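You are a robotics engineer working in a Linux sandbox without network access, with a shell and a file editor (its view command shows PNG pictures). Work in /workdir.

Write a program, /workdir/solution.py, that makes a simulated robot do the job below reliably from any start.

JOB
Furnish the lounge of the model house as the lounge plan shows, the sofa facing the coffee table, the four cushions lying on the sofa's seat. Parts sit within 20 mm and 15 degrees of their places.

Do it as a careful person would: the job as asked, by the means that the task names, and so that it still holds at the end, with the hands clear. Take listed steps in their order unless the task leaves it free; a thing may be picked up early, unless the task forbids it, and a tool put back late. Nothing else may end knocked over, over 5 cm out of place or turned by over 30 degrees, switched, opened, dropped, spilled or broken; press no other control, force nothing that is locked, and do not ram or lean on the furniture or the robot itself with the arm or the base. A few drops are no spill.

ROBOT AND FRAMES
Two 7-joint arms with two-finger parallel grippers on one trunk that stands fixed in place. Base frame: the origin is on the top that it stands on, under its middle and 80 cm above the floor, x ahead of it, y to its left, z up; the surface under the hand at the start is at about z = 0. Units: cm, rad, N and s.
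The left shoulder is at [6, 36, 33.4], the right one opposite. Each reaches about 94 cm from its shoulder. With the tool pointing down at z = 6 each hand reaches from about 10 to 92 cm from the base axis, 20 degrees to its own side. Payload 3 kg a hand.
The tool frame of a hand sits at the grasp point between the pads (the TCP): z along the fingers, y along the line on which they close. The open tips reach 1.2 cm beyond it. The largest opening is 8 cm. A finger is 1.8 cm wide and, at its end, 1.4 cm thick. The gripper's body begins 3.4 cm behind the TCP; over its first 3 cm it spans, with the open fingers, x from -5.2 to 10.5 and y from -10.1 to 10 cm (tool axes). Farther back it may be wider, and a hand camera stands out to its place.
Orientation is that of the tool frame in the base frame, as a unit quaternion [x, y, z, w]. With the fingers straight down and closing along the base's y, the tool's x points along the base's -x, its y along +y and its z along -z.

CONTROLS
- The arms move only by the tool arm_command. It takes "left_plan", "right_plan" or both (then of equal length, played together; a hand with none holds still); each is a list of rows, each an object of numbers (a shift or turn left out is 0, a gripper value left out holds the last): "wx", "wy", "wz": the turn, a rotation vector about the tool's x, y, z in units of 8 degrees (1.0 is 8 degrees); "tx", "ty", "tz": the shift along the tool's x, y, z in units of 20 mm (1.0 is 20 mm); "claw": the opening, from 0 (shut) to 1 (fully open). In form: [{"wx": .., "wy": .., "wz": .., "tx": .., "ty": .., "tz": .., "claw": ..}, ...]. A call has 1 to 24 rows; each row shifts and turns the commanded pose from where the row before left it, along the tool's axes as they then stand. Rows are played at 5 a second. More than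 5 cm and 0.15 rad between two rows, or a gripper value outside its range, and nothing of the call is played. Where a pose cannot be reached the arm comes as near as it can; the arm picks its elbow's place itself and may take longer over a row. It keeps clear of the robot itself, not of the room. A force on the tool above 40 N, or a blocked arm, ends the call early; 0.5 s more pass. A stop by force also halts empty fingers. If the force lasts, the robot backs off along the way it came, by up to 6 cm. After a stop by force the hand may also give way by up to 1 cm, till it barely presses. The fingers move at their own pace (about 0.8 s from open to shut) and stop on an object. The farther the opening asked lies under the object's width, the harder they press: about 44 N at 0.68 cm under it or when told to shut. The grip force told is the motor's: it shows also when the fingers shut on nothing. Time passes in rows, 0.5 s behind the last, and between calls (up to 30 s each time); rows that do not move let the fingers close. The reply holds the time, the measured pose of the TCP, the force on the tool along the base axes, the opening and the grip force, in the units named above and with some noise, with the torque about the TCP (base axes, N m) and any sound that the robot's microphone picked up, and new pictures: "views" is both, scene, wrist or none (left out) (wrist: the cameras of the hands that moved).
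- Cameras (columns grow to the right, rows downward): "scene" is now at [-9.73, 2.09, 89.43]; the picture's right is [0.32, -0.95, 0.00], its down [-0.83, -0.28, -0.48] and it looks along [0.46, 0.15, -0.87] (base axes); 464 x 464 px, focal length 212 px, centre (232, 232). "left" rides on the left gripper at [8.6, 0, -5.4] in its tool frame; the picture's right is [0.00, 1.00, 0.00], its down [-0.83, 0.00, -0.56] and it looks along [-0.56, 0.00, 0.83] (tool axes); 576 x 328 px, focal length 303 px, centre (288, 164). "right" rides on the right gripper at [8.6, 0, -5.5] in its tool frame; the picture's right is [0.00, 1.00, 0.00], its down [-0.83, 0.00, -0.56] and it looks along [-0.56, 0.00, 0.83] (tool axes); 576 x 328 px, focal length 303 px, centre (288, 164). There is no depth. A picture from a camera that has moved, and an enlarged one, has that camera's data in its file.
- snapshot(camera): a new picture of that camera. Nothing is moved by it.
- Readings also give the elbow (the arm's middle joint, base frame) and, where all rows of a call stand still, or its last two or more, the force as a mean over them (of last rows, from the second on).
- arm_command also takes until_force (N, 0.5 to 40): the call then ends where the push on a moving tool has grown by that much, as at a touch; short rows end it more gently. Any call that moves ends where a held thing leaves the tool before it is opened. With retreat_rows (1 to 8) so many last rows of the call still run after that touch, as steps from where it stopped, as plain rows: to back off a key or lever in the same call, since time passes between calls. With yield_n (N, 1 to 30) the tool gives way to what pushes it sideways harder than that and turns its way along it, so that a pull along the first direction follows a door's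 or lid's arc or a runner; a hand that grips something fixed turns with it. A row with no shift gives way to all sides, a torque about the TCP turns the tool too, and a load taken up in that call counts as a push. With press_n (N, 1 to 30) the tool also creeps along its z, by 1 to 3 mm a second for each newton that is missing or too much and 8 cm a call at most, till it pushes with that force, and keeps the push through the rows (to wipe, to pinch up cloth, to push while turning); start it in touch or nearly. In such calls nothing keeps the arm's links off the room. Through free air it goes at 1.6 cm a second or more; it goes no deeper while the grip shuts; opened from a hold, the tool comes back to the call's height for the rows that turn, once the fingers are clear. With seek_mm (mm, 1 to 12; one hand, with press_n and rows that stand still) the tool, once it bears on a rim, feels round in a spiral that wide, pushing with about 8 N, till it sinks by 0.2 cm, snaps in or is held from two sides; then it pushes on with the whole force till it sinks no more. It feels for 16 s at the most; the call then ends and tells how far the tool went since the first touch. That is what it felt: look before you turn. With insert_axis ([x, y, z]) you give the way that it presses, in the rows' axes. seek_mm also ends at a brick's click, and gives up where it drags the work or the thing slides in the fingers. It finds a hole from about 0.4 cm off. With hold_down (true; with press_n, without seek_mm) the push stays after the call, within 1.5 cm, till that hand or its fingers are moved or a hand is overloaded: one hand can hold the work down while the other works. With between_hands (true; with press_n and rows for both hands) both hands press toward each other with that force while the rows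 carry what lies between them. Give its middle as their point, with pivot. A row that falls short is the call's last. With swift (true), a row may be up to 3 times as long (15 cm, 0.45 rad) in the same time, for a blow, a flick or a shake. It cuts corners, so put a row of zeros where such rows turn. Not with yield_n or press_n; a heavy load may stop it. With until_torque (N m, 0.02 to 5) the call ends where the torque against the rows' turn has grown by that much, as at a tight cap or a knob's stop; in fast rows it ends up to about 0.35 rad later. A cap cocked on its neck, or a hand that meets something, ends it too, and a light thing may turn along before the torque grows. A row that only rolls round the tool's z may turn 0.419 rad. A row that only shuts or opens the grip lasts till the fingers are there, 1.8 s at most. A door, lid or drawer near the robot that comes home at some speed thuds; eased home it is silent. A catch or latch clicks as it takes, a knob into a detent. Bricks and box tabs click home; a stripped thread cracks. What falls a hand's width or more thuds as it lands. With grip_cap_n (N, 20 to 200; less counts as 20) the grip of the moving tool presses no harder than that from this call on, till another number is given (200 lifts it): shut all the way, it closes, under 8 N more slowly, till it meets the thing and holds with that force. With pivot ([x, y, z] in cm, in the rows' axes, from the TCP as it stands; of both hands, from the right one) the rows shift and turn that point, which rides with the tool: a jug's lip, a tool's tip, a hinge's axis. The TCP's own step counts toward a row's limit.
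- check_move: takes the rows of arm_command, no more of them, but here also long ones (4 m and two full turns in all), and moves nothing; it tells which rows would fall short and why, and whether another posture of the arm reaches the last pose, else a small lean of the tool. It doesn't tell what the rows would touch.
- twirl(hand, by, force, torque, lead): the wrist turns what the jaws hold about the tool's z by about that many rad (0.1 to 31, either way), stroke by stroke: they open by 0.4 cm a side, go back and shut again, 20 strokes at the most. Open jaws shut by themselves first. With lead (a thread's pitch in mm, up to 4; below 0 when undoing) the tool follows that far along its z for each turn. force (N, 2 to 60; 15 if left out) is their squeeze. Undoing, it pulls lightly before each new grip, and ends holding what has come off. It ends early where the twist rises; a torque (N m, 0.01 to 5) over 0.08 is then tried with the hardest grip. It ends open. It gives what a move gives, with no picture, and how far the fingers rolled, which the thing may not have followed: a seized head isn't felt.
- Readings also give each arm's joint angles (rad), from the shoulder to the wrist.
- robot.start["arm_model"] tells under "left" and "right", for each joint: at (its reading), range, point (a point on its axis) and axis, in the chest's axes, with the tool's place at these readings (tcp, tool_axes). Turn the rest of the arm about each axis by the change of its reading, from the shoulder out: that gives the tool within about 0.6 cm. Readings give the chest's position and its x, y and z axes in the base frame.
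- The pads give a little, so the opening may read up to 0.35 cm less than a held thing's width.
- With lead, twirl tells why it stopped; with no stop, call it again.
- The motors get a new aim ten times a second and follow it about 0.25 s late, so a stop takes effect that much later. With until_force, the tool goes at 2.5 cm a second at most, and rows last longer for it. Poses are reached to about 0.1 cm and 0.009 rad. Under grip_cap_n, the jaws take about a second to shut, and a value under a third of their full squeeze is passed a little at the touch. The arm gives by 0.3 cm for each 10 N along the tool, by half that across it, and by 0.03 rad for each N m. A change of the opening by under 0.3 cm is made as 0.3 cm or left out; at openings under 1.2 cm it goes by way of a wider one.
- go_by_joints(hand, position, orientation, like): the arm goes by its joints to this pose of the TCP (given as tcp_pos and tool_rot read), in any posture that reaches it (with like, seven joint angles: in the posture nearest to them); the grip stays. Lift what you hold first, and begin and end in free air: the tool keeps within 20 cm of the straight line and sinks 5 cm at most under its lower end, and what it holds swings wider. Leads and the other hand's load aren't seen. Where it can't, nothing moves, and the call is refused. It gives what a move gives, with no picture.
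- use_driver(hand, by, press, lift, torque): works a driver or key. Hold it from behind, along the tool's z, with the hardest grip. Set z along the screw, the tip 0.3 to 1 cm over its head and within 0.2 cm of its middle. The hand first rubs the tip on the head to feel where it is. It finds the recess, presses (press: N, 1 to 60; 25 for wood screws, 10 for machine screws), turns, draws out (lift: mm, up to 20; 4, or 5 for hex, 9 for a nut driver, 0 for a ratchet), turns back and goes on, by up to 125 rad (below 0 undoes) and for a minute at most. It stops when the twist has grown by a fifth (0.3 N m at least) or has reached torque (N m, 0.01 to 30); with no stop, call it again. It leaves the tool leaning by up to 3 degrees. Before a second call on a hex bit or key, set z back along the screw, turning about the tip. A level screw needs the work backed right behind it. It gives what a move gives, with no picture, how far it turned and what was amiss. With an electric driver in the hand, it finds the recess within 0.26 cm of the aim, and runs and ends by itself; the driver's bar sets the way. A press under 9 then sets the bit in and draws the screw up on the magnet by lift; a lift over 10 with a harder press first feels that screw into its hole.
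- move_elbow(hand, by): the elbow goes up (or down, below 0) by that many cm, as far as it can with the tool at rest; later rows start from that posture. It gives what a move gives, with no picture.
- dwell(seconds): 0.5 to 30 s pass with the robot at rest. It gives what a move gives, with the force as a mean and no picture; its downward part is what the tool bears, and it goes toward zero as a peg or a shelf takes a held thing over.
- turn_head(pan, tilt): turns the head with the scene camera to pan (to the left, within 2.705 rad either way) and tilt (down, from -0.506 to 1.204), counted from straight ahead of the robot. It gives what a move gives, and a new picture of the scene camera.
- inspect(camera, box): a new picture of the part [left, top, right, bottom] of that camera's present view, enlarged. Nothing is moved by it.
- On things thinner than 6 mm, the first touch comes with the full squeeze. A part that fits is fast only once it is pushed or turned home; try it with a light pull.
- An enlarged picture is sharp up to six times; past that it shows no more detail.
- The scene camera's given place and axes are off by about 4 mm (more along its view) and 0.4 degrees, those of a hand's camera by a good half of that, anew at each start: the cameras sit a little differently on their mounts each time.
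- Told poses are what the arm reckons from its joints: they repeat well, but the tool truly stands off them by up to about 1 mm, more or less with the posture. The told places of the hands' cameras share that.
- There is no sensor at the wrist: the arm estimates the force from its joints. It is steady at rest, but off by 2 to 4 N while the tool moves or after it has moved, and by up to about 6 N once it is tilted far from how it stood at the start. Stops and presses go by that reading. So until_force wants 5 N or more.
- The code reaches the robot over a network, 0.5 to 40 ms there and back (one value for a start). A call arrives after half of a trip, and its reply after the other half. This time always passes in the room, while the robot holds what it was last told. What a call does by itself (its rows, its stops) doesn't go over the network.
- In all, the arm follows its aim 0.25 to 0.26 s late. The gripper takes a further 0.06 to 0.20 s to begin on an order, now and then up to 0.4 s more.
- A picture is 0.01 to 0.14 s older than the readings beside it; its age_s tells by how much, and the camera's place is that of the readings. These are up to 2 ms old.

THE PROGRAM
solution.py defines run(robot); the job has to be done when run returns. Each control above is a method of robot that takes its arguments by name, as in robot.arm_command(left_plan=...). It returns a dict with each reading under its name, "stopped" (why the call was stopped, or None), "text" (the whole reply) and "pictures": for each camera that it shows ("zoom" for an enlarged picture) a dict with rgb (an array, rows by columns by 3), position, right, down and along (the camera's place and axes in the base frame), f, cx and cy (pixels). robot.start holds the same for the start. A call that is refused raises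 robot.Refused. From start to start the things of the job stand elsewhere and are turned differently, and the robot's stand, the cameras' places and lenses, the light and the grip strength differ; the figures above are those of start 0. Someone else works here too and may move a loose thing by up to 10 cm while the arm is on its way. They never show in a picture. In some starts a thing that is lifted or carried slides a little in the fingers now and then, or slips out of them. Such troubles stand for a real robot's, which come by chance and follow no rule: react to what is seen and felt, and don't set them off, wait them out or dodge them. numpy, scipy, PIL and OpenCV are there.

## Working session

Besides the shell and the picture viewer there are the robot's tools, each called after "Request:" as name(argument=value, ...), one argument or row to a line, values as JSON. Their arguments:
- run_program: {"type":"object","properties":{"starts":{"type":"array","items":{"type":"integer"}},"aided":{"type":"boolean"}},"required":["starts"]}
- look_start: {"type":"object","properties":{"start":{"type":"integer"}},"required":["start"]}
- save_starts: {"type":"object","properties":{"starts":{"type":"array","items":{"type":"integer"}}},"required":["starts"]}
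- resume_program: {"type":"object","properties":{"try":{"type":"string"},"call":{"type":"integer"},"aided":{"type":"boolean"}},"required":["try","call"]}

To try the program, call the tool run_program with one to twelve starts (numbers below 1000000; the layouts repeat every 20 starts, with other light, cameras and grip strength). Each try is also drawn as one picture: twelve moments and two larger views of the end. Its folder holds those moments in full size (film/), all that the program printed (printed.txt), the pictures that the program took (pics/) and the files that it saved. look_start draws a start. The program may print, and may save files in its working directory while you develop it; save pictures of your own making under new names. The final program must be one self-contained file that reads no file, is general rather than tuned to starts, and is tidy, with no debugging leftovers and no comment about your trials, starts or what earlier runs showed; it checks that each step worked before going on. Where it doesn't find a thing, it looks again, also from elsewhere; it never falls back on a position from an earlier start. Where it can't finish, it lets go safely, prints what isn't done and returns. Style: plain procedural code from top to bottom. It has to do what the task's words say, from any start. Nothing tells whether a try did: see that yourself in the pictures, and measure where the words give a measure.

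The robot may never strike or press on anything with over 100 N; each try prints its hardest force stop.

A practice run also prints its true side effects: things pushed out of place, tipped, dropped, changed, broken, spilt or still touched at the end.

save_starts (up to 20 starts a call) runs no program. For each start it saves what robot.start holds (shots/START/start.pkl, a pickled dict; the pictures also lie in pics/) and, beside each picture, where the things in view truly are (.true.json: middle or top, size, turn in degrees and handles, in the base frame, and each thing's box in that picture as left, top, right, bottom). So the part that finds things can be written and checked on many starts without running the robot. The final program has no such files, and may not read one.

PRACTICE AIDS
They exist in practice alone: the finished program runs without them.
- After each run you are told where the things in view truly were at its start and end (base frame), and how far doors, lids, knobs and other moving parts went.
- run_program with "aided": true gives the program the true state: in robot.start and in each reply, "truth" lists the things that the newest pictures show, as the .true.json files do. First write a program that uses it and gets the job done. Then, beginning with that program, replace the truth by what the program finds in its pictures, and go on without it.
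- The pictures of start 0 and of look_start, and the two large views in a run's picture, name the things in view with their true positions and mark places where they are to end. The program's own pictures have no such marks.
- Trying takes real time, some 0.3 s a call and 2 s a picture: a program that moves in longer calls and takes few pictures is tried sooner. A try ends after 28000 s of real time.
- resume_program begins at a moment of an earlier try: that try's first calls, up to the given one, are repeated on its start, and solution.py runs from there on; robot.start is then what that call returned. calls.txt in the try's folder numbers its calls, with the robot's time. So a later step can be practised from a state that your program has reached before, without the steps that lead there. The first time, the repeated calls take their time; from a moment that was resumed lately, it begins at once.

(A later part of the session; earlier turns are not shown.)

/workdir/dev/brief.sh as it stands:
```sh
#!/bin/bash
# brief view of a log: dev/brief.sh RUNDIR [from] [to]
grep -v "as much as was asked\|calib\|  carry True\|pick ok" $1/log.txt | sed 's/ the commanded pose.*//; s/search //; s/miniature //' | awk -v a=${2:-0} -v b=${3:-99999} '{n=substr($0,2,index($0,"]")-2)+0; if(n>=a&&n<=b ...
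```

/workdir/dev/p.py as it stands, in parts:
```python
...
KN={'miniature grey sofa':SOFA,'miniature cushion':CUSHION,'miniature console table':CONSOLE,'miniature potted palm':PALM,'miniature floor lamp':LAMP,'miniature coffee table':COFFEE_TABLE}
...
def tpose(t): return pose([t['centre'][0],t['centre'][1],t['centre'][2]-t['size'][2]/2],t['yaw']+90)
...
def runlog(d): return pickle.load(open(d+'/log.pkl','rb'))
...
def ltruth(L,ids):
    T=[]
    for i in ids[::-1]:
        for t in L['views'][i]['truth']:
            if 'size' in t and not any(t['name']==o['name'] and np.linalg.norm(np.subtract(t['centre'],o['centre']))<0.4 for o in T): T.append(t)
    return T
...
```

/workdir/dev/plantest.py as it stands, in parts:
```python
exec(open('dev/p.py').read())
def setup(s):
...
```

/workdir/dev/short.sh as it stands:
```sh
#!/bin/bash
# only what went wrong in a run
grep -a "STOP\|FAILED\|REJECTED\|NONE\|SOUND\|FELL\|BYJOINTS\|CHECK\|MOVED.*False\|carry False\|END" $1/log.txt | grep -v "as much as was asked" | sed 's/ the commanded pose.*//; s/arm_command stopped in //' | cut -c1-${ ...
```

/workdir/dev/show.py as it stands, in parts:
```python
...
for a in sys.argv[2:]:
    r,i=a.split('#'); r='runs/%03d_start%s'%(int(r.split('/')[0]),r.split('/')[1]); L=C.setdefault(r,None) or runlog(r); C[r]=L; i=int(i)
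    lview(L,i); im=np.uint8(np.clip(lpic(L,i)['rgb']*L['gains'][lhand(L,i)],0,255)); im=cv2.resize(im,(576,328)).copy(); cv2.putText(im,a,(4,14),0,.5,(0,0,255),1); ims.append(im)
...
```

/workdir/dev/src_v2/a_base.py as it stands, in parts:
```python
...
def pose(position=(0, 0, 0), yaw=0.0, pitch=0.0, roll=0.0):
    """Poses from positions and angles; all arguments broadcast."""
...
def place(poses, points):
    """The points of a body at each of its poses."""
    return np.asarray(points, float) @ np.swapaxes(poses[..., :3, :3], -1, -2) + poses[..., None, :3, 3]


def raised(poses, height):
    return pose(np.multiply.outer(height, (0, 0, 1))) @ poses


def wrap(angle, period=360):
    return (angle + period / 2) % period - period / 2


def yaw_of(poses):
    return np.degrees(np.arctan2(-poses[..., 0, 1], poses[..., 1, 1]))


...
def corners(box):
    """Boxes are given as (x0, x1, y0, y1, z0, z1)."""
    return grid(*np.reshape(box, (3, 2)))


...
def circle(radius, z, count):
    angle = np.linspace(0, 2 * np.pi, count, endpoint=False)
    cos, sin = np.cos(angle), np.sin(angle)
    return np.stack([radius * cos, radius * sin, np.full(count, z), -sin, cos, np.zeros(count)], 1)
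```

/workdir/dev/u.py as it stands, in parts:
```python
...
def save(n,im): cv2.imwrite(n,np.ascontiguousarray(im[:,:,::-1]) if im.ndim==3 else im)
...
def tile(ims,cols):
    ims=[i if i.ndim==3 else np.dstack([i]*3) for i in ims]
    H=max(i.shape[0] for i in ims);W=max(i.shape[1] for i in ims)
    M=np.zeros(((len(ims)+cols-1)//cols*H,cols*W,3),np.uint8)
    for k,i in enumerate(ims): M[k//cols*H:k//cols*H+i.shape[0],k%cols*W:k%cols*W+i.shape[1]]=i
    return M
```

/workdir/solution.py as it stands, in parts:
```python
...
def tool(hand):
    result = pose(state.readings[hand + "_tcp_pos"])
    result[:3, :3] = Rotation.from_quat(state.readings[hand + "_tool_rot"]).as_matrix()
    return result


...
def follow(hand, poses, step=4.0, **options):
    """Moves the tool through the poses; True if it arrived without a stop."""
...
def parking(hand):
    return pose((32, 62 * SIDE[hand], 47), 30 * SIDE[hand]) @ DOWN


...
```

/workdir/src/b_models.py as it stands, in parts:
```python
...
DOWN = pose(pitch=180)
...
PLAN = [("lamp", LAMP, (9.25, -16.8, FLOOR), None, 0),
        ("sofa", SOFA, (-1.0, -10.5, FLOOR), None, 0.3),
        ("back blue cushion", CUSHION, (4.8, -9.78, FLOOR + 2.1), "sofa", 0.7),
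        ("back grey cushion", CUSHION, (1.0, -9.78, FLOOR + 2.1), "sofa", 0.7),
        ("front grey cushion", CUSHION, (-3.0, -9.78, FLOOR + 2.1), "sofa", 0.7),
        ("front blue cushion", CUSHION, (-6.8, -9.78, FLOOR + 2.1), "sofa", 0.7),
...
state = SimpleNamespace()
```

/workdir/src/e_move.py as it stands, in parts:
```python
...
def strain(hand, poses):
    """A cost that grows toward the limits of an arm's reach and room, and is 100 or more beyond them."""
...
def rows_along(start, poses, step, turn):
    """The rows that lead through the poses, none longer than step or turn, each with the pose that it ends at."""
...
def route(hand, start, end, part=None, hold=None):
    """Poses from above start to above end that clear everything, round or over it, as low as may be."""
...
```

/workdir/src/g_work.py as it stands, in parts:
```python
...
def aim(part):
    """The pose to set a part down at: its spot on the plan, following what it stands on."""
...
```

View /workdir/v/a.png

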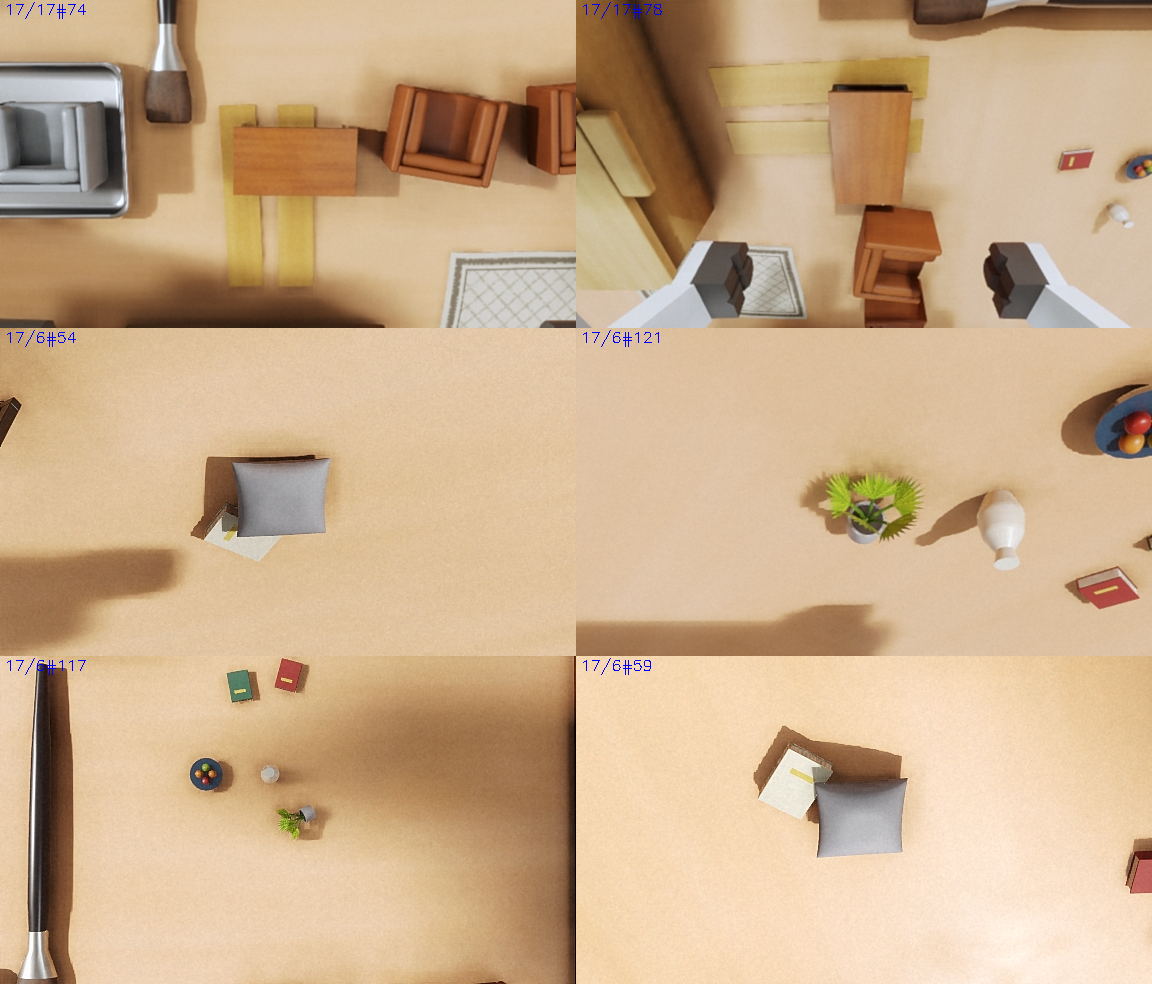

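```bash
cd /workdir && N=60 dev/short.sh runs/017_start9; echo; N=12 dev/short.sh runs/017_start4; echo;  N=12 dev/short.sh runs/017_start13; cat > dev/cmap.py <<'E'
# dev/cmap.py RUN/START:viewid ... : clutter map after the scan that holds this view
exec(open('dev/p.py').read())
ims=[]
for a in sys.argv[1:]:
    r,i=a.split('#'); r='runs/%03d_start%s'%(int(r.split('/')[0]),r.split('/')[1]); L=runlog(r); i=int(i)
    e=[e for e in L['events'] if e[0]=='scan' and e[1] and e[1][0]<=i][-1]
    H=L['house'][:3,3]; S=9
    im=np.full((62*S,62*S,3),255,np.uint8)
    def px(p): return np.int32(np.stack([(H[1]-20-p[...,1])*S,(H[0]+30-p[...,0])*S],-1))
    T=ltruth(L,[k for k in range(i+1)])
    for t in T:
        cv2.polylines(im,[px(place(tpose(t),corners((-t['size'][1]/2,t['size'][1]/2,-t['size'][0]/2,t['size'][0]/2,0,0))[[0,2,6,4]]))],True,(170,170,170),1)
    P=e[4]; P=P[np.argsort(P[:,2])]
    col=cv2.applyColorMap(np.uint8(np.clip(P[:,2]/7,0,1)*255)[:,None],cv2.COLORMAP_JET)[:,0,::-1]
    for p,c in zip(px(P),col): cv2.circle(im,tuple(map(int,p)),1,tuple(map(int,c)),-1)
    cv2.putText(im,a,(4,14),0,.5,(0,0,255),1); ims.append(im)
save('v/a.png',tile(ims,2))
E
python3 dev/cmap.py 17/17#18 17/17#78 17/6#18 17/6#120
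```

```text
[ 82] MOVED lamp False t=186 clock 127
[149] MOVED sofa False t=282 clock 236
[214] MOVED back blue cushion False t=364 clock 336
[249] MOVED back blue cushion False t=410 clock 394
[311] MOVED back grey cushion False t=483 clock 484
[373] MOVED front grey cushion False t=549 clock 571
[383]  plan front grey cushion direct/via [12.3, 12.0] NONE
[441]   pick FAILED w 7.97
[441] MOVED console False t=628 clock 670
[643] MOVED back blue cushion False t=810 clock 921
[674] MOVED back blue cushion False t=844 clock 965
[706] MOVED back blue cushion False t=883 clock 1012
[737] MOVED back blue cushion False t=918 clock 1055
[829] MOVED front blue cushion False t=1022 clock 1177
[839]  plan front blue cushion direct/via [21.9, 26.8] NONE
[880] MOVED back blue cushion False t=1081 clock 1244
[910] MOVED back blue cushion False t=1113 clock 1282
[940] MOVED back blue cushion False t=1147 clock 1319
[971] MOVED back blue cushion False t=1183 clock 1360
[1012] MOVED back blue cushion False t=1228 clock 1414
[1043] MOVED back blue cushion False t=1261 clock 1459
[1075] MOVED back blue cushion False t=1294 clock 1507
[1106] MOVED back blue cushion False t=1324 clock 1551
[1148] MOVED back blue cushion False t=1368 clock 1613
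[1178] MOVED back blue cushion False t=1404 clock 1651
[1192] END t=1420 cpu=176

[162] MOVED back blue cushion False t=309 clock 278
[172]  plan back blue cushion direct/via [10.1, 10.9] NONE
[208] MOVED back grey cushion False t=361 clock 343
[228]  plan front grey cushion direct/via [11.3, 10.1] NONE
[260] MOVED front blue cushion False t=412 clock 406
[483]    CHECK left_plan 4 rows (row 4: the arm would meet the other arm; short by 7.1 cm and 0.0 rad; another posture of the arm reaches the 
[564] END t=734 cpu=98

[129]  plan back blue cushion direct/via [12.5, 10.1] NONE
[191]    STOP row 1 (right hand): the held thing left the tool;
[196] MOVED front grey cushion False t=349 clock 308
[413]    CHECK left_plan 19 rows (row 2: the arm would meet the other arm; short by 1.1 cm and 0.192 rad; another posture of the arm reaches th
[414]    CHECK left_plan 23 rows (row 2: the arm would meet the other arm; short by 1.5 cm and 0.279 rad; another posture of the arm reaches th
[438] MOVED back blue cushion False t=620 clock 652
[472] MOVED back blue cushion False t=658 clock 704
[546] END t=721 cpu=98
```

View /workdir/v/a.png

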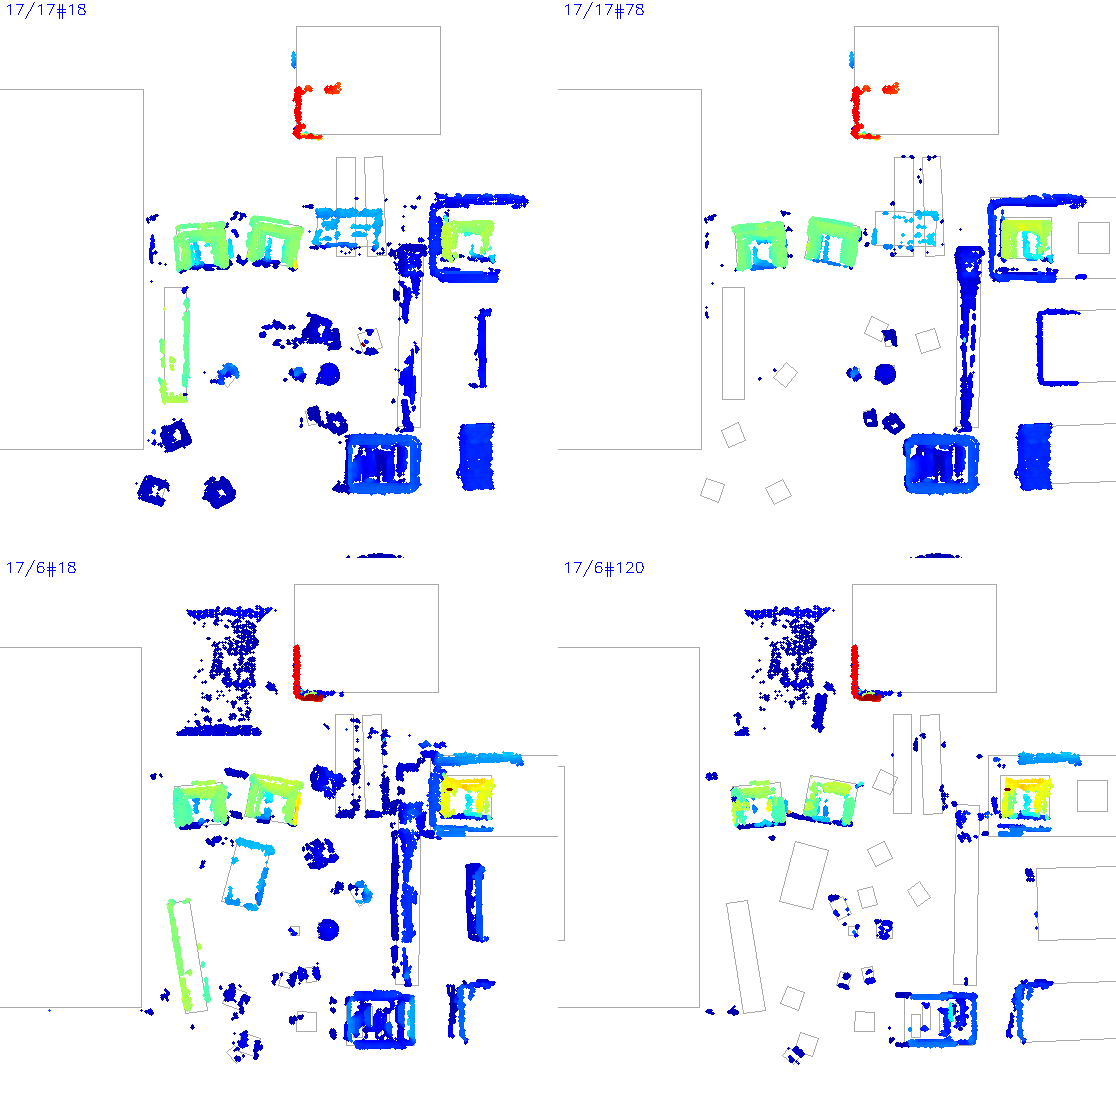

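```bash
cd /workdir && W=170 dev/brief.sh runs/017_start9 55 320 | grep -v "lower stop 0.[0-3]\|parked" | sed 's/ tint.*//' ; echo ...; W=170 dev/brief.sh runs/017_start9 600 745 | grep -v "lower stop 0.[0-3]\|parked" | sed 's/ tint.*//'
```

```text
[ 62]  scan [20.5, 12.1, 3.5] 2.0 0 views [20, 21, 22, 23]
[ 62]    floor lamp 0.75 err 0.14,-0.01,-0.05 yaw 1 lean 0/0; 0.43
[ 63]  plan lamp direct/via [6.8, 5.1] right pick [20.7, 12.0, 7.2] yaw 94 lean 0 drop [36.9, -4.8, 7.2] yaw 105 lean 0
[ 66]   glance lamp #24 0.78 err 0.16,0.04,-0.05 yaw -2 lean 0/0 
[ 82]   glance lamp #25 0.79 err 0.11,0.05,-0.05 yaw -2 lean 0/0 
[ 82] MOVED lamp False t=186 clock 127
[ 92]  scan [36.8, -4.8, 3.5] 2.0 0 views [26, 27, 28, 29]
[ 92]    floor lamp 0.74 err -0.00,-0.03,-0.05 yaw 1 lean 0/0; 0.39
[ 95]  plan lamp direct/via [1.9, 4.9] left pick [36.7, -4.9, 7.2] yaw -87 lean 0 drop [49.0, 34.4, 8.4] yaw 90 lean 0
[ 99]   glance lamp #30 0.68 err 0.04,0.23,-0.05 yaw 0 lean 0/0 
[103]   lower stop -0.07 F [1.3, 1.3, -0.4]
[117]   glance lamp #31 0.80 err -0.06,0.01,-0.05 yaw 0 lean 0/0 
[117] MOVED lamp True t=240 clock 191
[127]  scan [24.8, 53.3, 4.2] 1.0 0 views [32, 33, 34, 35]
[127]    grey sofa 0.89 err -0.18,0.10,-0.05 yaw 0 lean 0/0; 0.70
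[128]  plan sofa direct/via [104.1, 12.4] left pick [24.8, 57.1, 3.1] yaw -90 lean 24 drop [37.7, 50.2, 3.1] yaw -90 lean 24
[132]   glance sofa #36 0.75 err 0.08,-0.19,-0.05 yaw 0 lean 0/0 
[137]   lower stop -0.00 F [-2.7, -0.2, -2.0]
[149]   glance sofa #37 0.77 err 0.09,-0.14,-0.05 yaw -0 lean 0/0 
[149] MOVED sofa False t=282 clock 236
[159]  scan [37.8, 46.2, 4.2] 1.0 0 views [38, 39, 40, 41]
[159]    grey sofa 0.89 err -0.14,-0.09,-0.05 yaw -0 lean 0/0; 0.86
[160]  plan sofa direct/via [3.6, 9.3] left pick [37.6, 50.2, 3.1] yaw 90 lean 0 drop [42.8, 41.0, 3.1] yaw 0 lean 0
[163]   glance sofa #42 0.79 err -0.04,0.04,-0.05 yaw 0 lean 0/0 
[181]   glance sofa #43 0.78 err -0.36,0.06,-0.05 yaw 1 lean 0/0 
[181] MOVED sofa True t=324 clock 285
[191]  scan [15.9, 8.2, 0.6] 2.0 0 views [44, 45, 46, 47]
[191]    cushion 0.90 err -0.14,0.26,-0.00 yaw 0 lean 0/0
[194]  plan back blue cushion direct/via [7.3, 6.3] right pick [16.1, 8.4, 1.2] yaw 159 lean 0 drop [40.9, -7.8, 1.2] yaw 135 lean 0
[198]   glance back blue cushion #48 0.91 err -0.02,0.11,0.00 yaw -0 lean 0/0 
[208]   lower stop 0.43 F [-0.4, 1.6, 0.4]
[214]   glance back blue cushion #49 0.95 err 0.06,0.15,-0.10 yaw 2 lean 0/7 
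[214] MOVED back blue cushion False t=364 clock 336
[225]  scan [41.0, -7.7, 0.6] 2.0 0 views [50, 51, 52, 53]
[225]    cushion 0.91 err 0.01,0.01,-0.10 yaw -0 lean 0/7
[228]  plan back blue cushion direct/via [3.3, 6.3] left pick [41.3, -7.5, 1.2] yaw -45 lean 0 drop [44.2, 43.1, 4.5] yaw 1 lean 0
[232]   glance back blue cushion #54 0.90 err 0.16,0.06,-0.10 yaw -2 lean 0/7 
[249]   glance back blue cushion #55 0.80 err -0.08,0.19,-0.00 yaw 3 lean 0/0 
[249] MOVED back blue cushion False t=410 clock 394
[259]  scan [44.0, 43.1, 3.9] 2.0 0 views [56, 57, 58, 59]
[259]    cushion 0.73 err -0.16,0.11,0.00 yaw 1 lean 0/0
[260]  plan back blue cushion direct/via [4.7, 7.3] left pick [43.9, 43.0, 4.5] yaw 1 lean 0 drop [44.2, 42.6, 4.5] yaw 1 lean 0
[263]   glance back blue cushion #60 0.85 err -0.10,0.21,0.00 yaw 2 lean 0/0 
[279]   glance back blue cushion #61 0.78 err -0.11,0.14,-0.00 yaw 2 lean 0/0 
[279] MOVED back blue cushion True t=438 clock 431
[289]  scan [16.7, 0.8, 0.6] 2.0 0 views [62, 63, 64, 65]
[289]    cushion 0.87 err -0.15,0.13,-0.10 yaw 0 lean 0/10
[290]  plan back grey cushion direct/via [8.5, 9.9] left pick [17.2, 0.8, 1.5] yaw -86 lean 24 drop [39.9, 42.5, 4.8] yaw 91 lean 24
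[293]   glance back grey cushion #66 0.86 err 0.04,0.07,-0.10 yaw -2 lean 0/10 
[311]   glance back grey cushion #67 0.83 err -0.16,-0.01,-0.00 yaw 1 lean 0/0 
[311] MOVED back grey cushion False t=483 clock 484
...
[603]  scan [36.3, 43.3, 3.9] 2.0 0 views [133, 134, 135, 136]
[603]    cushion 0.87 err -0.18,0.13,-0.00 yaw 0 lean 0/0
[603]    cushion 0.77 err -0.26,-0.10,-0.00 yaw 0 lean 0/0
[613]  scan [32.4, 43.1, 3.9] 2.0 0 views [137, 138, 139, 140]
[613]    cushion 0.82 err -0.21,0.11,-0.00 yaw -0 lean 0/0
[613]    console table 0.74 err -0.18,-0.07,-0.05 yaw -0 lean 0/0; 0.34
[613]    potted palm 0.83 err -0.16,-0.02,-0.05 yaw -3 lean 0/0; 0.37
[613]    coffee table 0.79 err -0.25,-0.09,-0.05 yaw 0 lean 0/0; 0.47
[623]  scan [44.2, 43.1, 3.9] 2.0 0 views [141, 142, 143, 144]
[623]    cushion 0.74 err -0.12,0.13,-0.00 yaw -1 lean 0/0
[624]  plan back blue cushion direct/via [4.2, 8.4] left pick [44.2, 43.5, 4.5] yaw 0 lean 0 drop [44.3, 43.3, 4.5] yaw -0 lean 0
[627]   glance back blue cushion #145 0.80 err -0.08,0.07,-0.00 yaw -0 lean 0/0 
[643]   glance back blue cushion #146 0.77 err -0.17,0.10,-0.00 yaw -0 lean 0/0 
[643] MOVED back blue cushion False t=810 clock 921
[653]  scan [44.3, 43.4, 3.9] 2.0 0 views [147, 148, 149, 150]
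[653]    cushion 0.75 err -0.17,0.19,-0.00 yaw 1 lean 0/0
[654]  plan back blue cushion direct/via [9.4, 7.5] left pick [44.3, 43.5, 4.5] yaw -0 lean 0 drop [35.9, -6.8, 1.2] yaw 0 lean 0
[657]   glance back blue cushion #151 0.82 err -0.17,0.14,-0.00 yaw 0 lean 0/0 
[661]   lower stop -0.01 F [-1.9, 0.4, 0.6]
[674]   glance back blue cushion #152 0.93 err -0.07,0.20,-0.00 yaw 0 lean 0/0 
[674] MOVED back blue cushion False t=844 clock 965
[684]  scan [35.9, -6.8, 0.6] 2.0 0 views [153, 154, 155, 156]
[684]    cushion 0.94 err -0.19,0.26,0.00 yaw 0 lean 0/0
[685]  plan back blue cushion direct/via [2.9, 5.9] left pick [36.3, -6.7, 1.2] yaw -90 lean 0 drop [44.3, 43.3, 4.5] yaw -0 lean 0
[688]   glance back blue cushion #157 0.95 err 0.02,0.24,0.00 yaw 0 lean 0/0 
[706]   glance back blue cushion #158 0.78 err -0.05,0.11,-0.00 yaw 0 lean 0/0 
[706] MOVED back blue cushion False t=883 clock 1012
[716]  scan [44.3, 43.4, 3.9] 2.0 0 views [159, 160, 161, 162]
[716]    cushion 0.73 err -0.11,0.15,-0.00 yaw -0 lean 0/0
[717]  plan back blue cushion direct/via [9.5, 7.6] left pick [44.3, 43.4, 4.5] yaw -0 lean 0 drop [34.9, 3.2, 1.2] yaw -0 lean 0
[720]   glance back blue cushion #163 0.82 err -0.10,0.12,-0.00 yaw 0 lean 0/0 
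[724]   lower stop -0.03 F [-1.4, 1.4, -0.3]
[737]   glance back blue cushion #164 0.94 err -0.06,0.18,-0.00 yaw -0 lean 0/0 
[737] MOVED back blue cushion False t=918 clock 1055
```

```bash
cd /workdir && W=170 dev/brief.sh runs/017_start13 170 232 | sed 's/ tint.*//' ; echo ...; W=170 dev/brief.sh runs/017_start13 412 500 | grep -v "parked" | sed 's/ tint.*//'
```

```text
[176]  scan [45.7, -30.7, 0.6] 2.0 0 views [42, 43, 44, 45]
[176]    cushion 0.88 err 0.23,-0.14,-0.10 yaw 0 lean 0/12
[177]  plan front grey cushion direct/via [3.2, 6.8] right pick [45.3, -30.9, 1.2] yaw 117 lean 0 drop [42.0, 17.4, 4.5] yaw 1 lean 0
[181]   glance front grey cushion #46 0.90 err 0.21,0.13,-0.10 yaw 5 lean 0/12 
[185]   lower stop 0.14 F [-2.4, -0.3, 1.8]
[191]    STOP arm_command stopped in row 1 (right hand): the held thing left the tool;
[196] MOVED front grey cushion False t=349 clock 308
[206]  scan [42.1, 16.9, 5.0] 2.0 0 views [47, 48, 49, 50]
[206]    cushion 0.72 err -0.18,-0.06,0.81 yaw -1 lean 0/0
[216]  scan [42.1, 16.9, 5.0] 1 0 views [51, 52, 53, 54]
[216]    cushion 0.81 err 0.20,0.06,0.00 yaw 1 lean 0/0
[226]  scan [44.5, 25.0, 1.8] 2.0 30 views [55, 56, 57, 58]
[226]    cushion 0.90 err 0.23,0.10,0.00 yaw 1 lean 0/0
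[227]  plan front grey cushion direct/via [2.7, 6.0] right pick [44.0, 24.9, 2.4] yaw 106 lean 0 drop [42.0, 17.4, 4.5] yaw 1 lean 0
[230]   glance front grey cushion #59 0.84 err 0.15,0.22,0.00 yaw 1 lean 0/0 
...
[412]  scan [22.0, -12.2, 0.6] 2.0 0 views [93, 94, 95, 96]
[412]    cushion 0.93 err 0.06,-0.02,0.00 yaw 0 lean 0/0
[413]    CHECK left_plan 19 rows (row 2: the arm would meet the other arm; short by 1.1 cm and 0.192 rad; another posture of the arm reaches th
[414]    CHECK left_plan 23 rows (row 2: the arm would meet the other arm; short by 1.5 cm and 0.279 rad; another posture of the arm reaches th
[418]  plan back blue cushion direct/via [9.4, 8.4] right pick [21.9, -12.2, 1.4] yaw 46 lean 12 drop [38.2, -17.2, 1.4] yaw 45 lean 12
[422]   glance back blue cushion #97 0.94 err 0.16,0.09,0.00 yaw 1 lean 0/0 
[426]   lower stop 0.07 F [-1.5, 0.8, 0.6]
[432]   lower stop 0.29 F [-0.8, 1.3, 0.4]
[438]   glance back blue cushion #98 0.95 err 0.19,0.01,-0.00 yaw 0 lean 0/0 
[438] MOVED back blue cushion False t=620 clock 652
[448]  scan [38.3, -17.2, 0.6] 2.0 0 views [99, 100, 101, 102]
[448]    cushion 0.93 err 0.16,-0.06,0.00 yaw 0 lean 0/0
[451]  plan back blue cushion direct/via [3.0, 6.5] left pick [38.6, -16.9, 1.2] yaw -45 lean 0 drop [49.6, 17.8, 4.5] yaw 1 lean 0
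[455]   glance back blue cushion #103 0.87 err 0.11,-0.12,0.00 yaw 0 lean 0/0 
[459]   lower stop 0.05 F [0.0, -1.2, -1.3]
[466]   lower stop 0.29 F [0.7, -0.5, -0.5]
[472]   glance back blue cushion #104 0.82 err 0.11,-0.06,-0.00 yaw -2 lean 0/0 
[472] MOVED back blue cushion False t=658 clock 704
[482]  scan [49.5, 17.6, 3.9] 2.0 0 views [105, 106, 107, 108]
[482]    cushion 0.81 err 0.19,-0.09,-0.00 yaw -1 lean 0/0
[483]  plan back blue cushion direct/via [10.8, 14.7] left pick [49.6, 17.6, 4.5] yaw 1 lean 0 drop [49.6, 17.3, 4.5] yaw 1 lean 0
[486]   glance back blue cushion #109 0.82 err 0.12,-0.06,-0.00 yaw -1 lean 0/0 
[490]   lower stop 0.05 F [0.5, -0.3, -1.7]
[496]   lower stop 0.31 F [-0.5, 1.0, -1.2]
```

```bash
cd /workdir && cat > dev/final.py <<'E'
# dev/final.py RUNDIR... : last true pose of each part against the plan
exec(open('dev/p.py').read())
HS={0:(45,46),7:(45,46),10:(45,46),6:(45,51),9:(40,51),3:(45,56),11:(40,56),19:(45,61),18:(45,66)}
for r in sys.argv[1:]:
    L=runlog(r); n=int(r.split('start')[1].split('_')[0].rstrip('/')); H=np.array(HS.get(n%20,(45,26)))
    T=[t for t in L['views'][-1]['truth'] if t['name'] in KN]
    out=[]
    for name,kind,spot,base,nudge in PLAN:
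        c=[t for t in T if KN[t['name']] is kind]
        if not c: out.append(name+' unseen'); continue
        t=min(c,key=lambda t:np.linalg.norm(t['centre'][:2]-H-spot[:2])); e=t['centre'][:2]-H-spot[:2]
        out.append('%s %.1f,%.1f/%.0f'%(name[:6],*e,wrap(t['yaw']+90,360/kind.symmetry))+('' if t['tilt']<3 else ' TILT%d'%t['tilt']))
    print(r[5:],'house err',np.round(L['house'][:2,3]-H,2),'|',' '.join(out))
E
python3 dev/final.py runs/017_start*/ ; grep -a "house\|sofa" runs/017_start9/log.txt | cut -c1-150 | head -30; cat runs/017_start9/printed.txt
```

```text
017_start12/ house err [-0.11 -0.06] | lamp -0.0,-0.1/1 sofa 0.0,0.0/1 back b -0.3,0.8/1 back g -0.6,0.9/1 front  0.1,1.2/1 front  -0.1,0.8/0 consol -0.2,-1.1/1 palm -0.2,-0.9/9 coffee -0.1,-0.0/0
017_start13/ house err [-0.06 -0.12] | lamp 0.0,-0.1/-2 sofa 0.0,0.2/2 back b -0.2,1.0/2 back g -0.3,1.1/1 front  -0.3,0.8/2 front  -0.1,1.0/1 consol -0.1,-0.9/0 palm -0.1,-0.7/5 coffee 0.0,-0.2/0
017_start17/ house err [-0.04 -0.01] | lamp -0.0,0.0/-7 sofa 0.2,0.3/0 back b 0.1,0.9/0 back g -0.1,0.9/0 front  0.0,1.4/1 front  -0.1,0.9/0 consol 0.0,-0.8/0 palm 0.0,-0.6/-1 coffee 0.0,-25.1/45
017_start4/ house err [-0.11  0.06] | lamp -0.1,0.1/0 sofa 0.2,0.5/-1 back b 0.1,1.0/-1 back g -0.1,1.6/-1 front  0.1,1.1/0 front  0.3,1.1/0 consol -0.2,-0.8/0 palm -0.2,-0.8/4 coffee 0.0,0.2/0
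017_start6/ house err [-0.07 -0.22] | lamp 0.0,-0.2/2 sofa 0.0,0.0/1 back b -0.2,1.2/1 back g -0.2,0.7/1 front  -0.1,1.1/0 front  -0.3,1.1/1 consol 0.0,-1.1/0 palm unseen coffee -0.1,-0.2/0
017_start9/ house err [-0.29  0.21] | lamp -0.2,0.7/0 sofa -0.1,1.0/0 back b -0.3,1.5/0 back g -0.3,1.4/-1 front  -0.3,1.5/-1 front  -0.3,1.5/-1 consol -0.2,-0.2/1 palm 0.0,-0.1/7 coffee -0.1,0.2/0
[  9] house [39.58, 51.14, 0.0] 0.28
[ 49]    search grey sofa 0.85 err -0.24,0.32,-0.05 yaw 0 lean 0/0; 0.63
[ 49] house [39.71, 51.21, 0.0] 0.21
[127]    search grey sofa 0.89 err -0.18,0.10,-0.05 yaw 0 lean 0/0; 0.70
[128]  plan sofa direct/via [104.1, 12.4] left pick [24.8, 57.1, 3.1] yaw -90 lean 24 drop [37.7, 50.2, 3.1] yaw -90 lean 24
[132]   glance sofa #36 0.75 err 0.08,-0.19,-0.05 yaw 0 lean 0/0 
[149]   glance sofa #37 0.77 err 0.09,-0.14,-0.05 yaw -0 lean 0/0 
[149] MOVED sofa False t=282 clock 236
[159]    search grey sofa 0.89 err -0.14,-0.09,-0.05 yaw -0 lean 0/0; 0.86
[160]  plan sofa direct/via [3.6, 9.3] left pick [37.6, 50.2, 3.1] yaw 90 lean 0 drop [42.8, 41.0, 3.1] yaw 0 lean 0
[163]   glance sofa #42 0.79 err -0.04,0.04,-0.05 yaw 0 lean 0/0 
[181]   glance sofa #43 0.78 err -0.36,0.06,-0.05 yaw 1 lean 0/0 
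[181] MOVED sofa True t=324 clock 285
[573]    search grey sofa 0.82 err -0.32,-0.07,-0.05 yaw -0 lean 0/0; 0.59
[849]    search grey sofa 0.84 err -0.24,-0.10,-0.05 yaw 0 lean 0/0; 0.62
[981]    search grey sofa 0.84 err -0.31,-0.11,-0.05 yaw 0 lean 0/0; 0.69
[1116]    search grey sofa 0.85 err -0.31,-0.12,-0.05 yaw 0 lean 0/0; 0.60
[1188]    search grey sofa 0.85 err -0.28,-0.13,-0.05 yaw 0 lean 0/0; 0.84
The lounge is furnished as the plan shows.
```

```bash
cd /workdir && cat > dev/trace.py <<'E'
# dev/trace.py RUNDIR name : changes of a thing's true pose through a run
exec(open('dev/p.py').read())
L=runlog(sys.argv[1])
for nm in sys.argv[2:]:
  last=[]
  for i,e in enumerate(L['views']):
    for t in e['truth']:
        if nm in t['name'] and 'centre' in t:
            k=(tuple(t['centre']),t.get('yaw'),t.get('tilt'))
            if k not in last: print(nm,'#%d call %d'%(i,e['call']),e['tag'],*k); last.append(k)
E
python3 dev/trace.py runs/017_start9 sofa console lamp;  W=170 dev/brief.sh runs/017_start9 428 490 | sed 's/ tint.*//'
```

```text
sofa #0 call 4 calib  (25.0, 53.0, 3.2) 0.0 0
sofa #37 call 149 glance sofa (37.7, 46.3, 3.2) 0.0 0
sofa #43 call 181 glance sofa (38.8, 41.0, 3.2) -90.0 0
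sofa #120 call 563 glance coffee table (38.8, 41.5, 3.2) -90.0 0
sofa #146 call 643 glance back blue cushion (38.8, 41.6, 3.2) -90.0 0
sofa #170 call 768 glance back grey cushion (38.9, 41.5, 3.2) -90.0 0
console #0 call 4 calib  (30.8, 10.3, 1.9) -94.0 0
console #95 call 445 scan  (22.2, 12.0, 1.9) -95.0 0
console #108 call 497 glance console (38.8, 34.8, 3.1) -90.0 0
console #120 call 563 glance coffee table (38.8, 35.3, 3.1) -89.0 0
lamp #0 call 4 calib  (20.6, 12.0, 4.2) 78.0 0
lamp #21 call 58 scan  (21.8, 11.5, 0.3) None None
lamp #25 call 82 glance lamp (36.7, -4.9, 4.2) 92.0 0
lamp #25 call 82 glance lamp (38.0, -5.1, 0.3) None None
lamp #31 call 117 glance lamp (49.0, 34.4, 5.4) -91.0 0
lamp #31 call 117 glance lamp (47.8, 34.7, 1.5) None None
lamp #120 call 563 glance coffee table (49.0, 34.9, 5.4) -90.0 0
lamp #125 call 577 scan  (47.8, 35.2, 1.5) None None
[430]   glance console #94 0.90 err -0.07,0.10,-0.05 yaw 1 lean 0/0 
[435]   lower stop -0.01 F [-1.2, 0.8, 0.2]
[441]   pick FAILED w 7.97
[441] MOVED console False t=628 clock 670
[451]  scan [30.7, 10.4, 3.7] 1.4 0 views [95, 96, 97, 98]
[451]    console table 0.29; 0.25
[461]  scan [30.7, 10.4, 3.7] 1 0 views [99, 100, 101, 102]
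[461]    console table 0.93 err -0.16,0.11,-0.05 yaw 1 lean 0/0; 0.48
[471]  scan [22.0, 12.1, 3.7] 1.4 30 views [103, 104, 105, 106]
[471]    console table 0.98 err -0.16,0.14,-0.05 yaw 0 lean 0/0; 0.44
[473]   parked left [-1.014, -0.613, 0.168, 2.297, 0.096, 1.452, -0.358]
[474]  plan console direct/via [6.5, 10.9] right pick [20.0, 12.3, 3.6] yaw 175 lean 0 drop [36.8, 34.8, 4.8] yaw -180 lean 0
[479]   glance console #107 0.80 err 0.04,0.12,-0.05 yaw 0 lean 0/0 
[484]   lower stop -0.02 F [0.7, 0.7, -0.2]
```

```bash
cd /workdir && python3 dev/trace.py runs/017_start9 house "coffee" palm "dining table";  W=200 dev/brief.sh runs/017_start9 490 575 | sed 's/ tint.*//'; for s in 4 12 13 6 17; do python3 dev/trace.py runs/017_start$s house; done; for r in runs/015*/; do python3 dev/trace.py $r house | wc -l; done
```

```text
house #16 call 43 scan  (40.0, 51.0, 20.6) -90.0 0
house #120 call 563 glance coffee table (40.0, 51.6, 20.6) -90.0 0
coffee #0 call 4 calib  (33.4, 2.3, 1.1) 84.0 0
coffee #120 call 563 glance coffee table (38.9, 49.4, 2.3) 90.0 0
palm #2 call 8 calib  (20.3, 4.6, 1.1) -107.0 0
palm #114 call 532 glance palm (42.5, 34.8, 6.0) -84.0 0
palm #120 call 563 glance coffee table (42.5, 35.3, 6.0) -83.0 0
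dining table #0 call 4 calib  (37.8, 69.4, 3.4) -90.0 0
dining table #127 call 581 scan  (37.7, 69.9, 3.4) -90.0 0
[491]   lower stop 0.34 F [0.2, 0.3, -0.4]
[497]   glance console #108 0.67 err 0.06,0.10,-0.05 yaw 1 lean 0/0 
[497] MOVED console True t=677 clock 740
[508]  scan [20.2, 4.8, 1.5] 2.0 0 views [109, 110, 111, 112]
[508]    potted palm 0.82 err 0.02,-0.04,-0.05 yaw -2 lean 0/0; 0.39
[510]   parked right [0.613, -1.131, -0.782, 2.211, -0.724, 1.836, 0.508]
[511]  plan palm direct/via [3.0, 4.5] left pick [20.3, 4.6, 1.4] yaw -109 lean 0 drop [42.4, 34.9, 6.2] yaw -89 lean 0
[515]   glance palm #113 0.70 err 0.13,0.13,-0.05 yaw -3 lean 0/0 
[519]   lower stop -0.10 F [0.7, 1.1, -0.1]
[526]   lower stop 0.42 F [-0.9, 0.9, 0.4]
[532]   glance palm #114 0.79 err -0.02,0.07,-0.05 yaw -4 lean 0/0 
[532] MOVED palm True t=716 clock 802
[542]  scan [33.3, 2.5, 2.1] 2.0 0 views [115, 116, 117, 118]
[542]    coffee table 0.99 err -0.10,0.18,-0.05 yaw 0 lean 0/0; 0.46
[543]  plan coffee table direct/via [1.5, 4.5] left pick [33.3, 2.5, 2.0] yaw -6 lean 0 drop [38.7, 49.4, 3.2] yaw 0 lean 0
[546]   glance coffee table #119 0.93 err -0.03,0.13,-0.05 yaw 0 lean 0/0 
[550]   lower stop -0.07 F [-1.5, 1.3, -0.1]
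[557]   lower stop 0.33 F [-1.8, 0.8, 0.7]
[563]   glance coffee table #120 0.94 err -0.15,0.04,-0.05 yaw 0 lean 0/0 
[563] MOVED coffee table True t=748 clock 846
[573]  scan [39.7, 41.2, 3.0] 1.4 90 views [121, 122, 123, 124]
[573]    floor lamp 0.73 err -0.15,0.00,-0.05 yaw 2 lean 1/0; 0.36
[573]    grey sofa 0.82 err -0.32,-0.07,-0.05 yaw -0 lean 0/0; 0.59
[573]    cushion 0.68 err -0.26,-0.09,-0.00 yaw -0 lean 0/0
house #2 call 8 calib  (45.0, 26.0, 20.6) -90.0 0
house #2 call 8 calib  (45.0, 26.0, 20.6) -90.0 0
house #2 call 8 calib  (45.0, 26.0, 20.6) -90.0 0
house #16 call 43 scan  (45.0, 51.0, 20.6) -90.0 0
house #2 call 8 calib  (45.0, 26.0, 20.6) -90.0 0
1
1
1
1
1
1
1
1
```

```bash
cd /workdir && sed -n '543,564p' runs/017_start9/calls.txt | tr '\n' ';'; echo; ls runs/017_start9/film; python3 - <<'E'
exec(open('dev/p.py').read())
L=runlog('runs/017_start9')
for i in (114,115,118,119,120):
    print(i,[ (t['name'][:22],t['centre']) for t in L['views'][i]['truth'] if 'centre' in t and ('house' in t['name'] or 'sofa' in t['name'] or 'lamp' in t['name'])])
    r=L['views'][i]['readings']; print({k:v for k,v in r.items() if 'tcp' in k or 'elbow' in k or 'force' in k})
E
cat dev/plantest.py
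```

```text
543 812.0 s check_move;544 812.0 s check_move;545 814.3 s arm_command;546 814.4 s snapshot;547 817.2 s arm_command;548 817.9 s arm_command;549 823.0 s arm_command;550 825.0 s arm_command;551 826.3 s arm_command;552 827.5 s arm_command;553 832.9 s arm_command;554 836.4 s arm_command;555 837.1 s arm_command;556 838.3 s arm_command;557 840.1 s arm_command;558 841.3 s arm_command;559 842.6 s arm_command;560 843.8 s arm_command;561 844.5 s arm_command;562 845.7 s arm_command;563 845.7 s snapshot;564 845.9 s check_move;
00_0s.png
01_59s.png
02_124s.png
03_178s.png
04_277s.png
05_387s.png
06_600s.png
07_833s.png
08_1028s.png
09_1204s.png
10_1484s.png
11_1667s.png
114 [('miniature grey sofa', [38.8, 41.0, 3.2]), ('miniature floor lamp', [49.0, 34.4, 5.4]), ('miniature lamp switch', [47.8, 34.7, 1.5]), ('model house', [40.0, 51.0, 20.6])]
{'left_tcp_pos': [42.46, 34.94, 11.94], 'left_contact_force': [-0.1, 0.0, -2.2], 'left_mean force': [-0.11, 0.08, -2.07], 'left_grasp_force': 0.1, 'left_elbow': [11.0, 23.09, 63.01], 'right_tcp_pos': [32.16, -61.82, 47.41], 'right_contact_force': [0.9, 0.2, -1.0], 'right_mean force': [0.81, 0.23, -1.02], 'right_grasp_force': 0.1, 'right_elbow': [-11.92, -56.0, 52.0]}
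115 [('miniature grey sofa', [38.8, 41.0, 3.2]), ('miniature floor lamp', [49.0, 34.4, 5.4])]
{'left_tcp_pos': [37.42, 2.58, 25.84], 'left_contact_force': [-1.1, -0.9, 0.8], 'left_grasp_force': 0.0, 'left_elbow': [3.99, 11.19, 54.5], 'right_tcp_pos': [32.15, -61.83, 47.41], 'right_contact_force': [0.7, 0.3, -1.3], 'right_grasp_force': 0.1, 'right_elbow': [-12.0, -56.0, 52.01]}
118 [('miniature grey sofa', [38.8, 41.0, 3.2]), ('miniature floor lamp', [49.0, 34.4, 5.4])]
{'left_tcp_pos': [34.24, -2.67, 25.72], 'left_contact_force': [-2.3, -0.4, 0.7], 'left_grasp_force': 0.1, 'left_elbow': [1.99, 10.98, 54.01], 'right_tcp_pos': [32.15, -61.82, 47.41], 'right_contact_force': [0.4, 0.0, -1.0], 'right_grasp_force': 0.0, 'right_elbow': [-12.01, -55.99, 52.01]}
119 [('miniature grey sofa', [38.8, 41.0, 3.2]), ('miniature floor lamp', [49.0, 34.4, 5.4])]
{'left_tcp_pos': [33.19, 2.48, 9.65], 'left_contact_force': [-1.4, 0.1, -0.3], 'left_grasp_force': 0.0, 'left_elbow': [-7.42, 12.19, 51.29], 'right_tcp_pos': [32.15, -61.82, 47.41], 'right_contact_force': [0.4, -0.2, -1.2], 'right_grasp_force': 0.2, 'right_elbow': [-12.01, -55.99, 52.01]}
120 [('miniature grey sofa', [38.8, 41.5, 3.2]), ('miniature floor lamp', [49.0, 34.9, 5.4]), ('model house', [40.0, 51.6, 20.6])]
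{'left_tcp_pos': [38.62, 49.36, 10.9], 'left_contact_force': [0.4, 1.2, -0.3], 'left_mean force': [0.4, 1.23, -0.28], 'left_grasp_force': 0.1, 'left_elbow': [17.81, 17.31, 57.42], 'right_tcp_pos': [32.16, -61.82, 47.41], 'right_contact_force': [0.2, 0.0, -1.1], 'right_mean force': [0.14, 0.07, -1.18], 'right_grasp_force': 0.0, 'right_elbow': [-12.01, -55.99, 52.01]}
exec(open('dev/p.py').read())
def setup(s):
    D=data(s); T=truths(D)
    state.readings={}
    for h in SIDE:
        P=parking(h); state.readings[h+'_tcp_pos']=P[:3,3]; state.readings[h+'_tool_rot']=Rotation.from_matrix(P[:3,:3]).as_quat()
    state.parts = {name: SimpleNamespace(name=name, kind=kind, spot=np.array(spot), base=base, nudge=nudge, pose=None,last_seen=None, failed=[], mistaken=[]) for name, kind, spot, base, nudge in PLAN}
    fix_house(pose(D['H'])); cl=[np.zeros((0,3))]
    for t in T:
        if t['name'] in KN:
            p=[p for p in state.parts.values() if p.kind is KN[t['name']] and p.pose is None]
            if p:
                p[0].pose=tpose(t)
                if t['tilt']>45: p[0].pose=pose((*t['centre'][:2],.42),t['yaw'],77)@pose((0,0,-1))
                p[0].last_seen=p[0].pose[:3,3]
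        elif 'size' in t and t['name']!='model house' and t['centre'][1]<D['H'][1]-36:
            a,b,c=np.array(t['size'])/2
            cl.append(place(pose(t['centre'],t['yaw']),fill([(-a,a,-b,b,c,c)],.2)))
    state.clutter=np.vstack(cl); state.clutter=state.clutter[state.clutter[:,2]>.25]
if __name__=='__main__':
  reachable=lambda *a: True; make_way=lambda h: None
  _pm=plan_moves; PM=[]
  def plan_moves(*a): o=_pm(*a); PM.append(round(float(min(m[0] for m in o)),1)); return o
  cv2.setNumThreads(1)
  for s in map(int,sys.argv[1:]):
    setup(s); t0=time.time(); out='%2d'%s
    for limit in (10,20,90):
      for p in state.parts.values():
        for k in range(4):
            if p.pose is None or in_place(p) or not supported(p): break
            o=choose_move(p,90 if p.kind is SOFA else limit); nm=p.name.split()[-1][:4] if p.kind is not CUSHION else 'c'
            if o is None: out+=' (%s %.0f)'%(nm,min(PM[-2:])); break
            h,g,r=o; z=route(h,g,r,p,np.linalg.inv(p.pose)@g)[:,2,3].max()-max(g[2,3],r[2,3])
            p.pose=r@np.linalg.inv(g)@p.pose; p.last_seen=p.pose[:3,3]
            out+=' %s%s:%s%.0f'%(nm,'' if in_place(p) else '>',h[0],min(PM[-2:]))+('/%.0f'%(180-lean_of(g)) if lean_of(g)<179 else '')+('^%.0f'%z if z>9 else '')
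    print(out,'t',round(time.time()-t0),flush=True)
```

```bash
cd /workdir && python3 - <<'E'
exec(open('dev/plantest.py').read().split("if __name__")[0])
setup(9)
for p in state.parts.values():
    if p.name!='coffee table': p.pose=aim(p) if p.base is None else state.house@pose(p.spot)
p=state.parts['coffee table']
g=pose((33.3,2.5,2.0),-6)@DOWN; r=pose((38.7,49.4,3.2),0)@DOWN
path=route('left',g,r,p,np.linalg.inv(p.pose)@g)
for q in path: print(np.round(q[:3,3],1),round(float(yaw_of(q))),round(float(strain('left',q)),1),end=' | ')
print(len(rows_along(raised(g,1.2),path,2.0,4.2)))
E
```

```text
[33.3  2.5  3.4] -6 0.0 | [35.9 10.9  7. ] -6 0.1 | [38.1 18.5  7. ] -5 0.8 | [40.  25.3  7. ] -5 1.0 | [41.6 31.3 10.5] -4 1.1 | [42.8 36.6 10.5] -4 0.8 | [43.7 41.1 10.4] -3 0.5 | [44.3 44.8  8.5] -3 0.1 | [44.5 47.8  8.5] -3 0.0 | [44.4 50.   4.7] -2 0.0 | [43.9 51.4  4.7] -2 0.0 | [43.1 52.1  4.7] -1 0.0 | [42.  52.   4.7] -1 0.0 | [40.5 51.1  4.7] 0 0.3 | [38.7 49.4  4.7] 0 0.9 | [38.7 49.4  4.7] 0 0.9 | 39
```

View /workdir/runs/017_start9/film/07_833s.png

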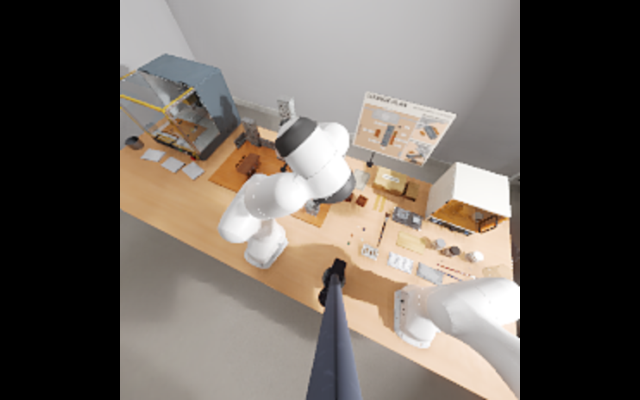

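```bash
cd /workdir && cp -r src dev/src_v3 && cat src/*.py > solution.py && cat >> solution.py <<'E'

import pickle
def run(robot):
    state.robot, state.readings = robot, robot.start
    out=[]
    follow('left',[raised(tool('left'),8),parking('left')])
    robot.turn_head(pan=0,tilt=0.45)
    for yaw in (90,45,0,135):
        follow('right',[pose((48,-8,48),yaw)@DOWN])
        p=robot.inspect(camera='scene',box=[150,150,370,370])['pictures']['zoom']
        out.append((p,tool('right'),state.readings['right_joint angles']))
    pickle.dump(out,open('hand.pkl','wb'))
E
```

```text
(no output)
```

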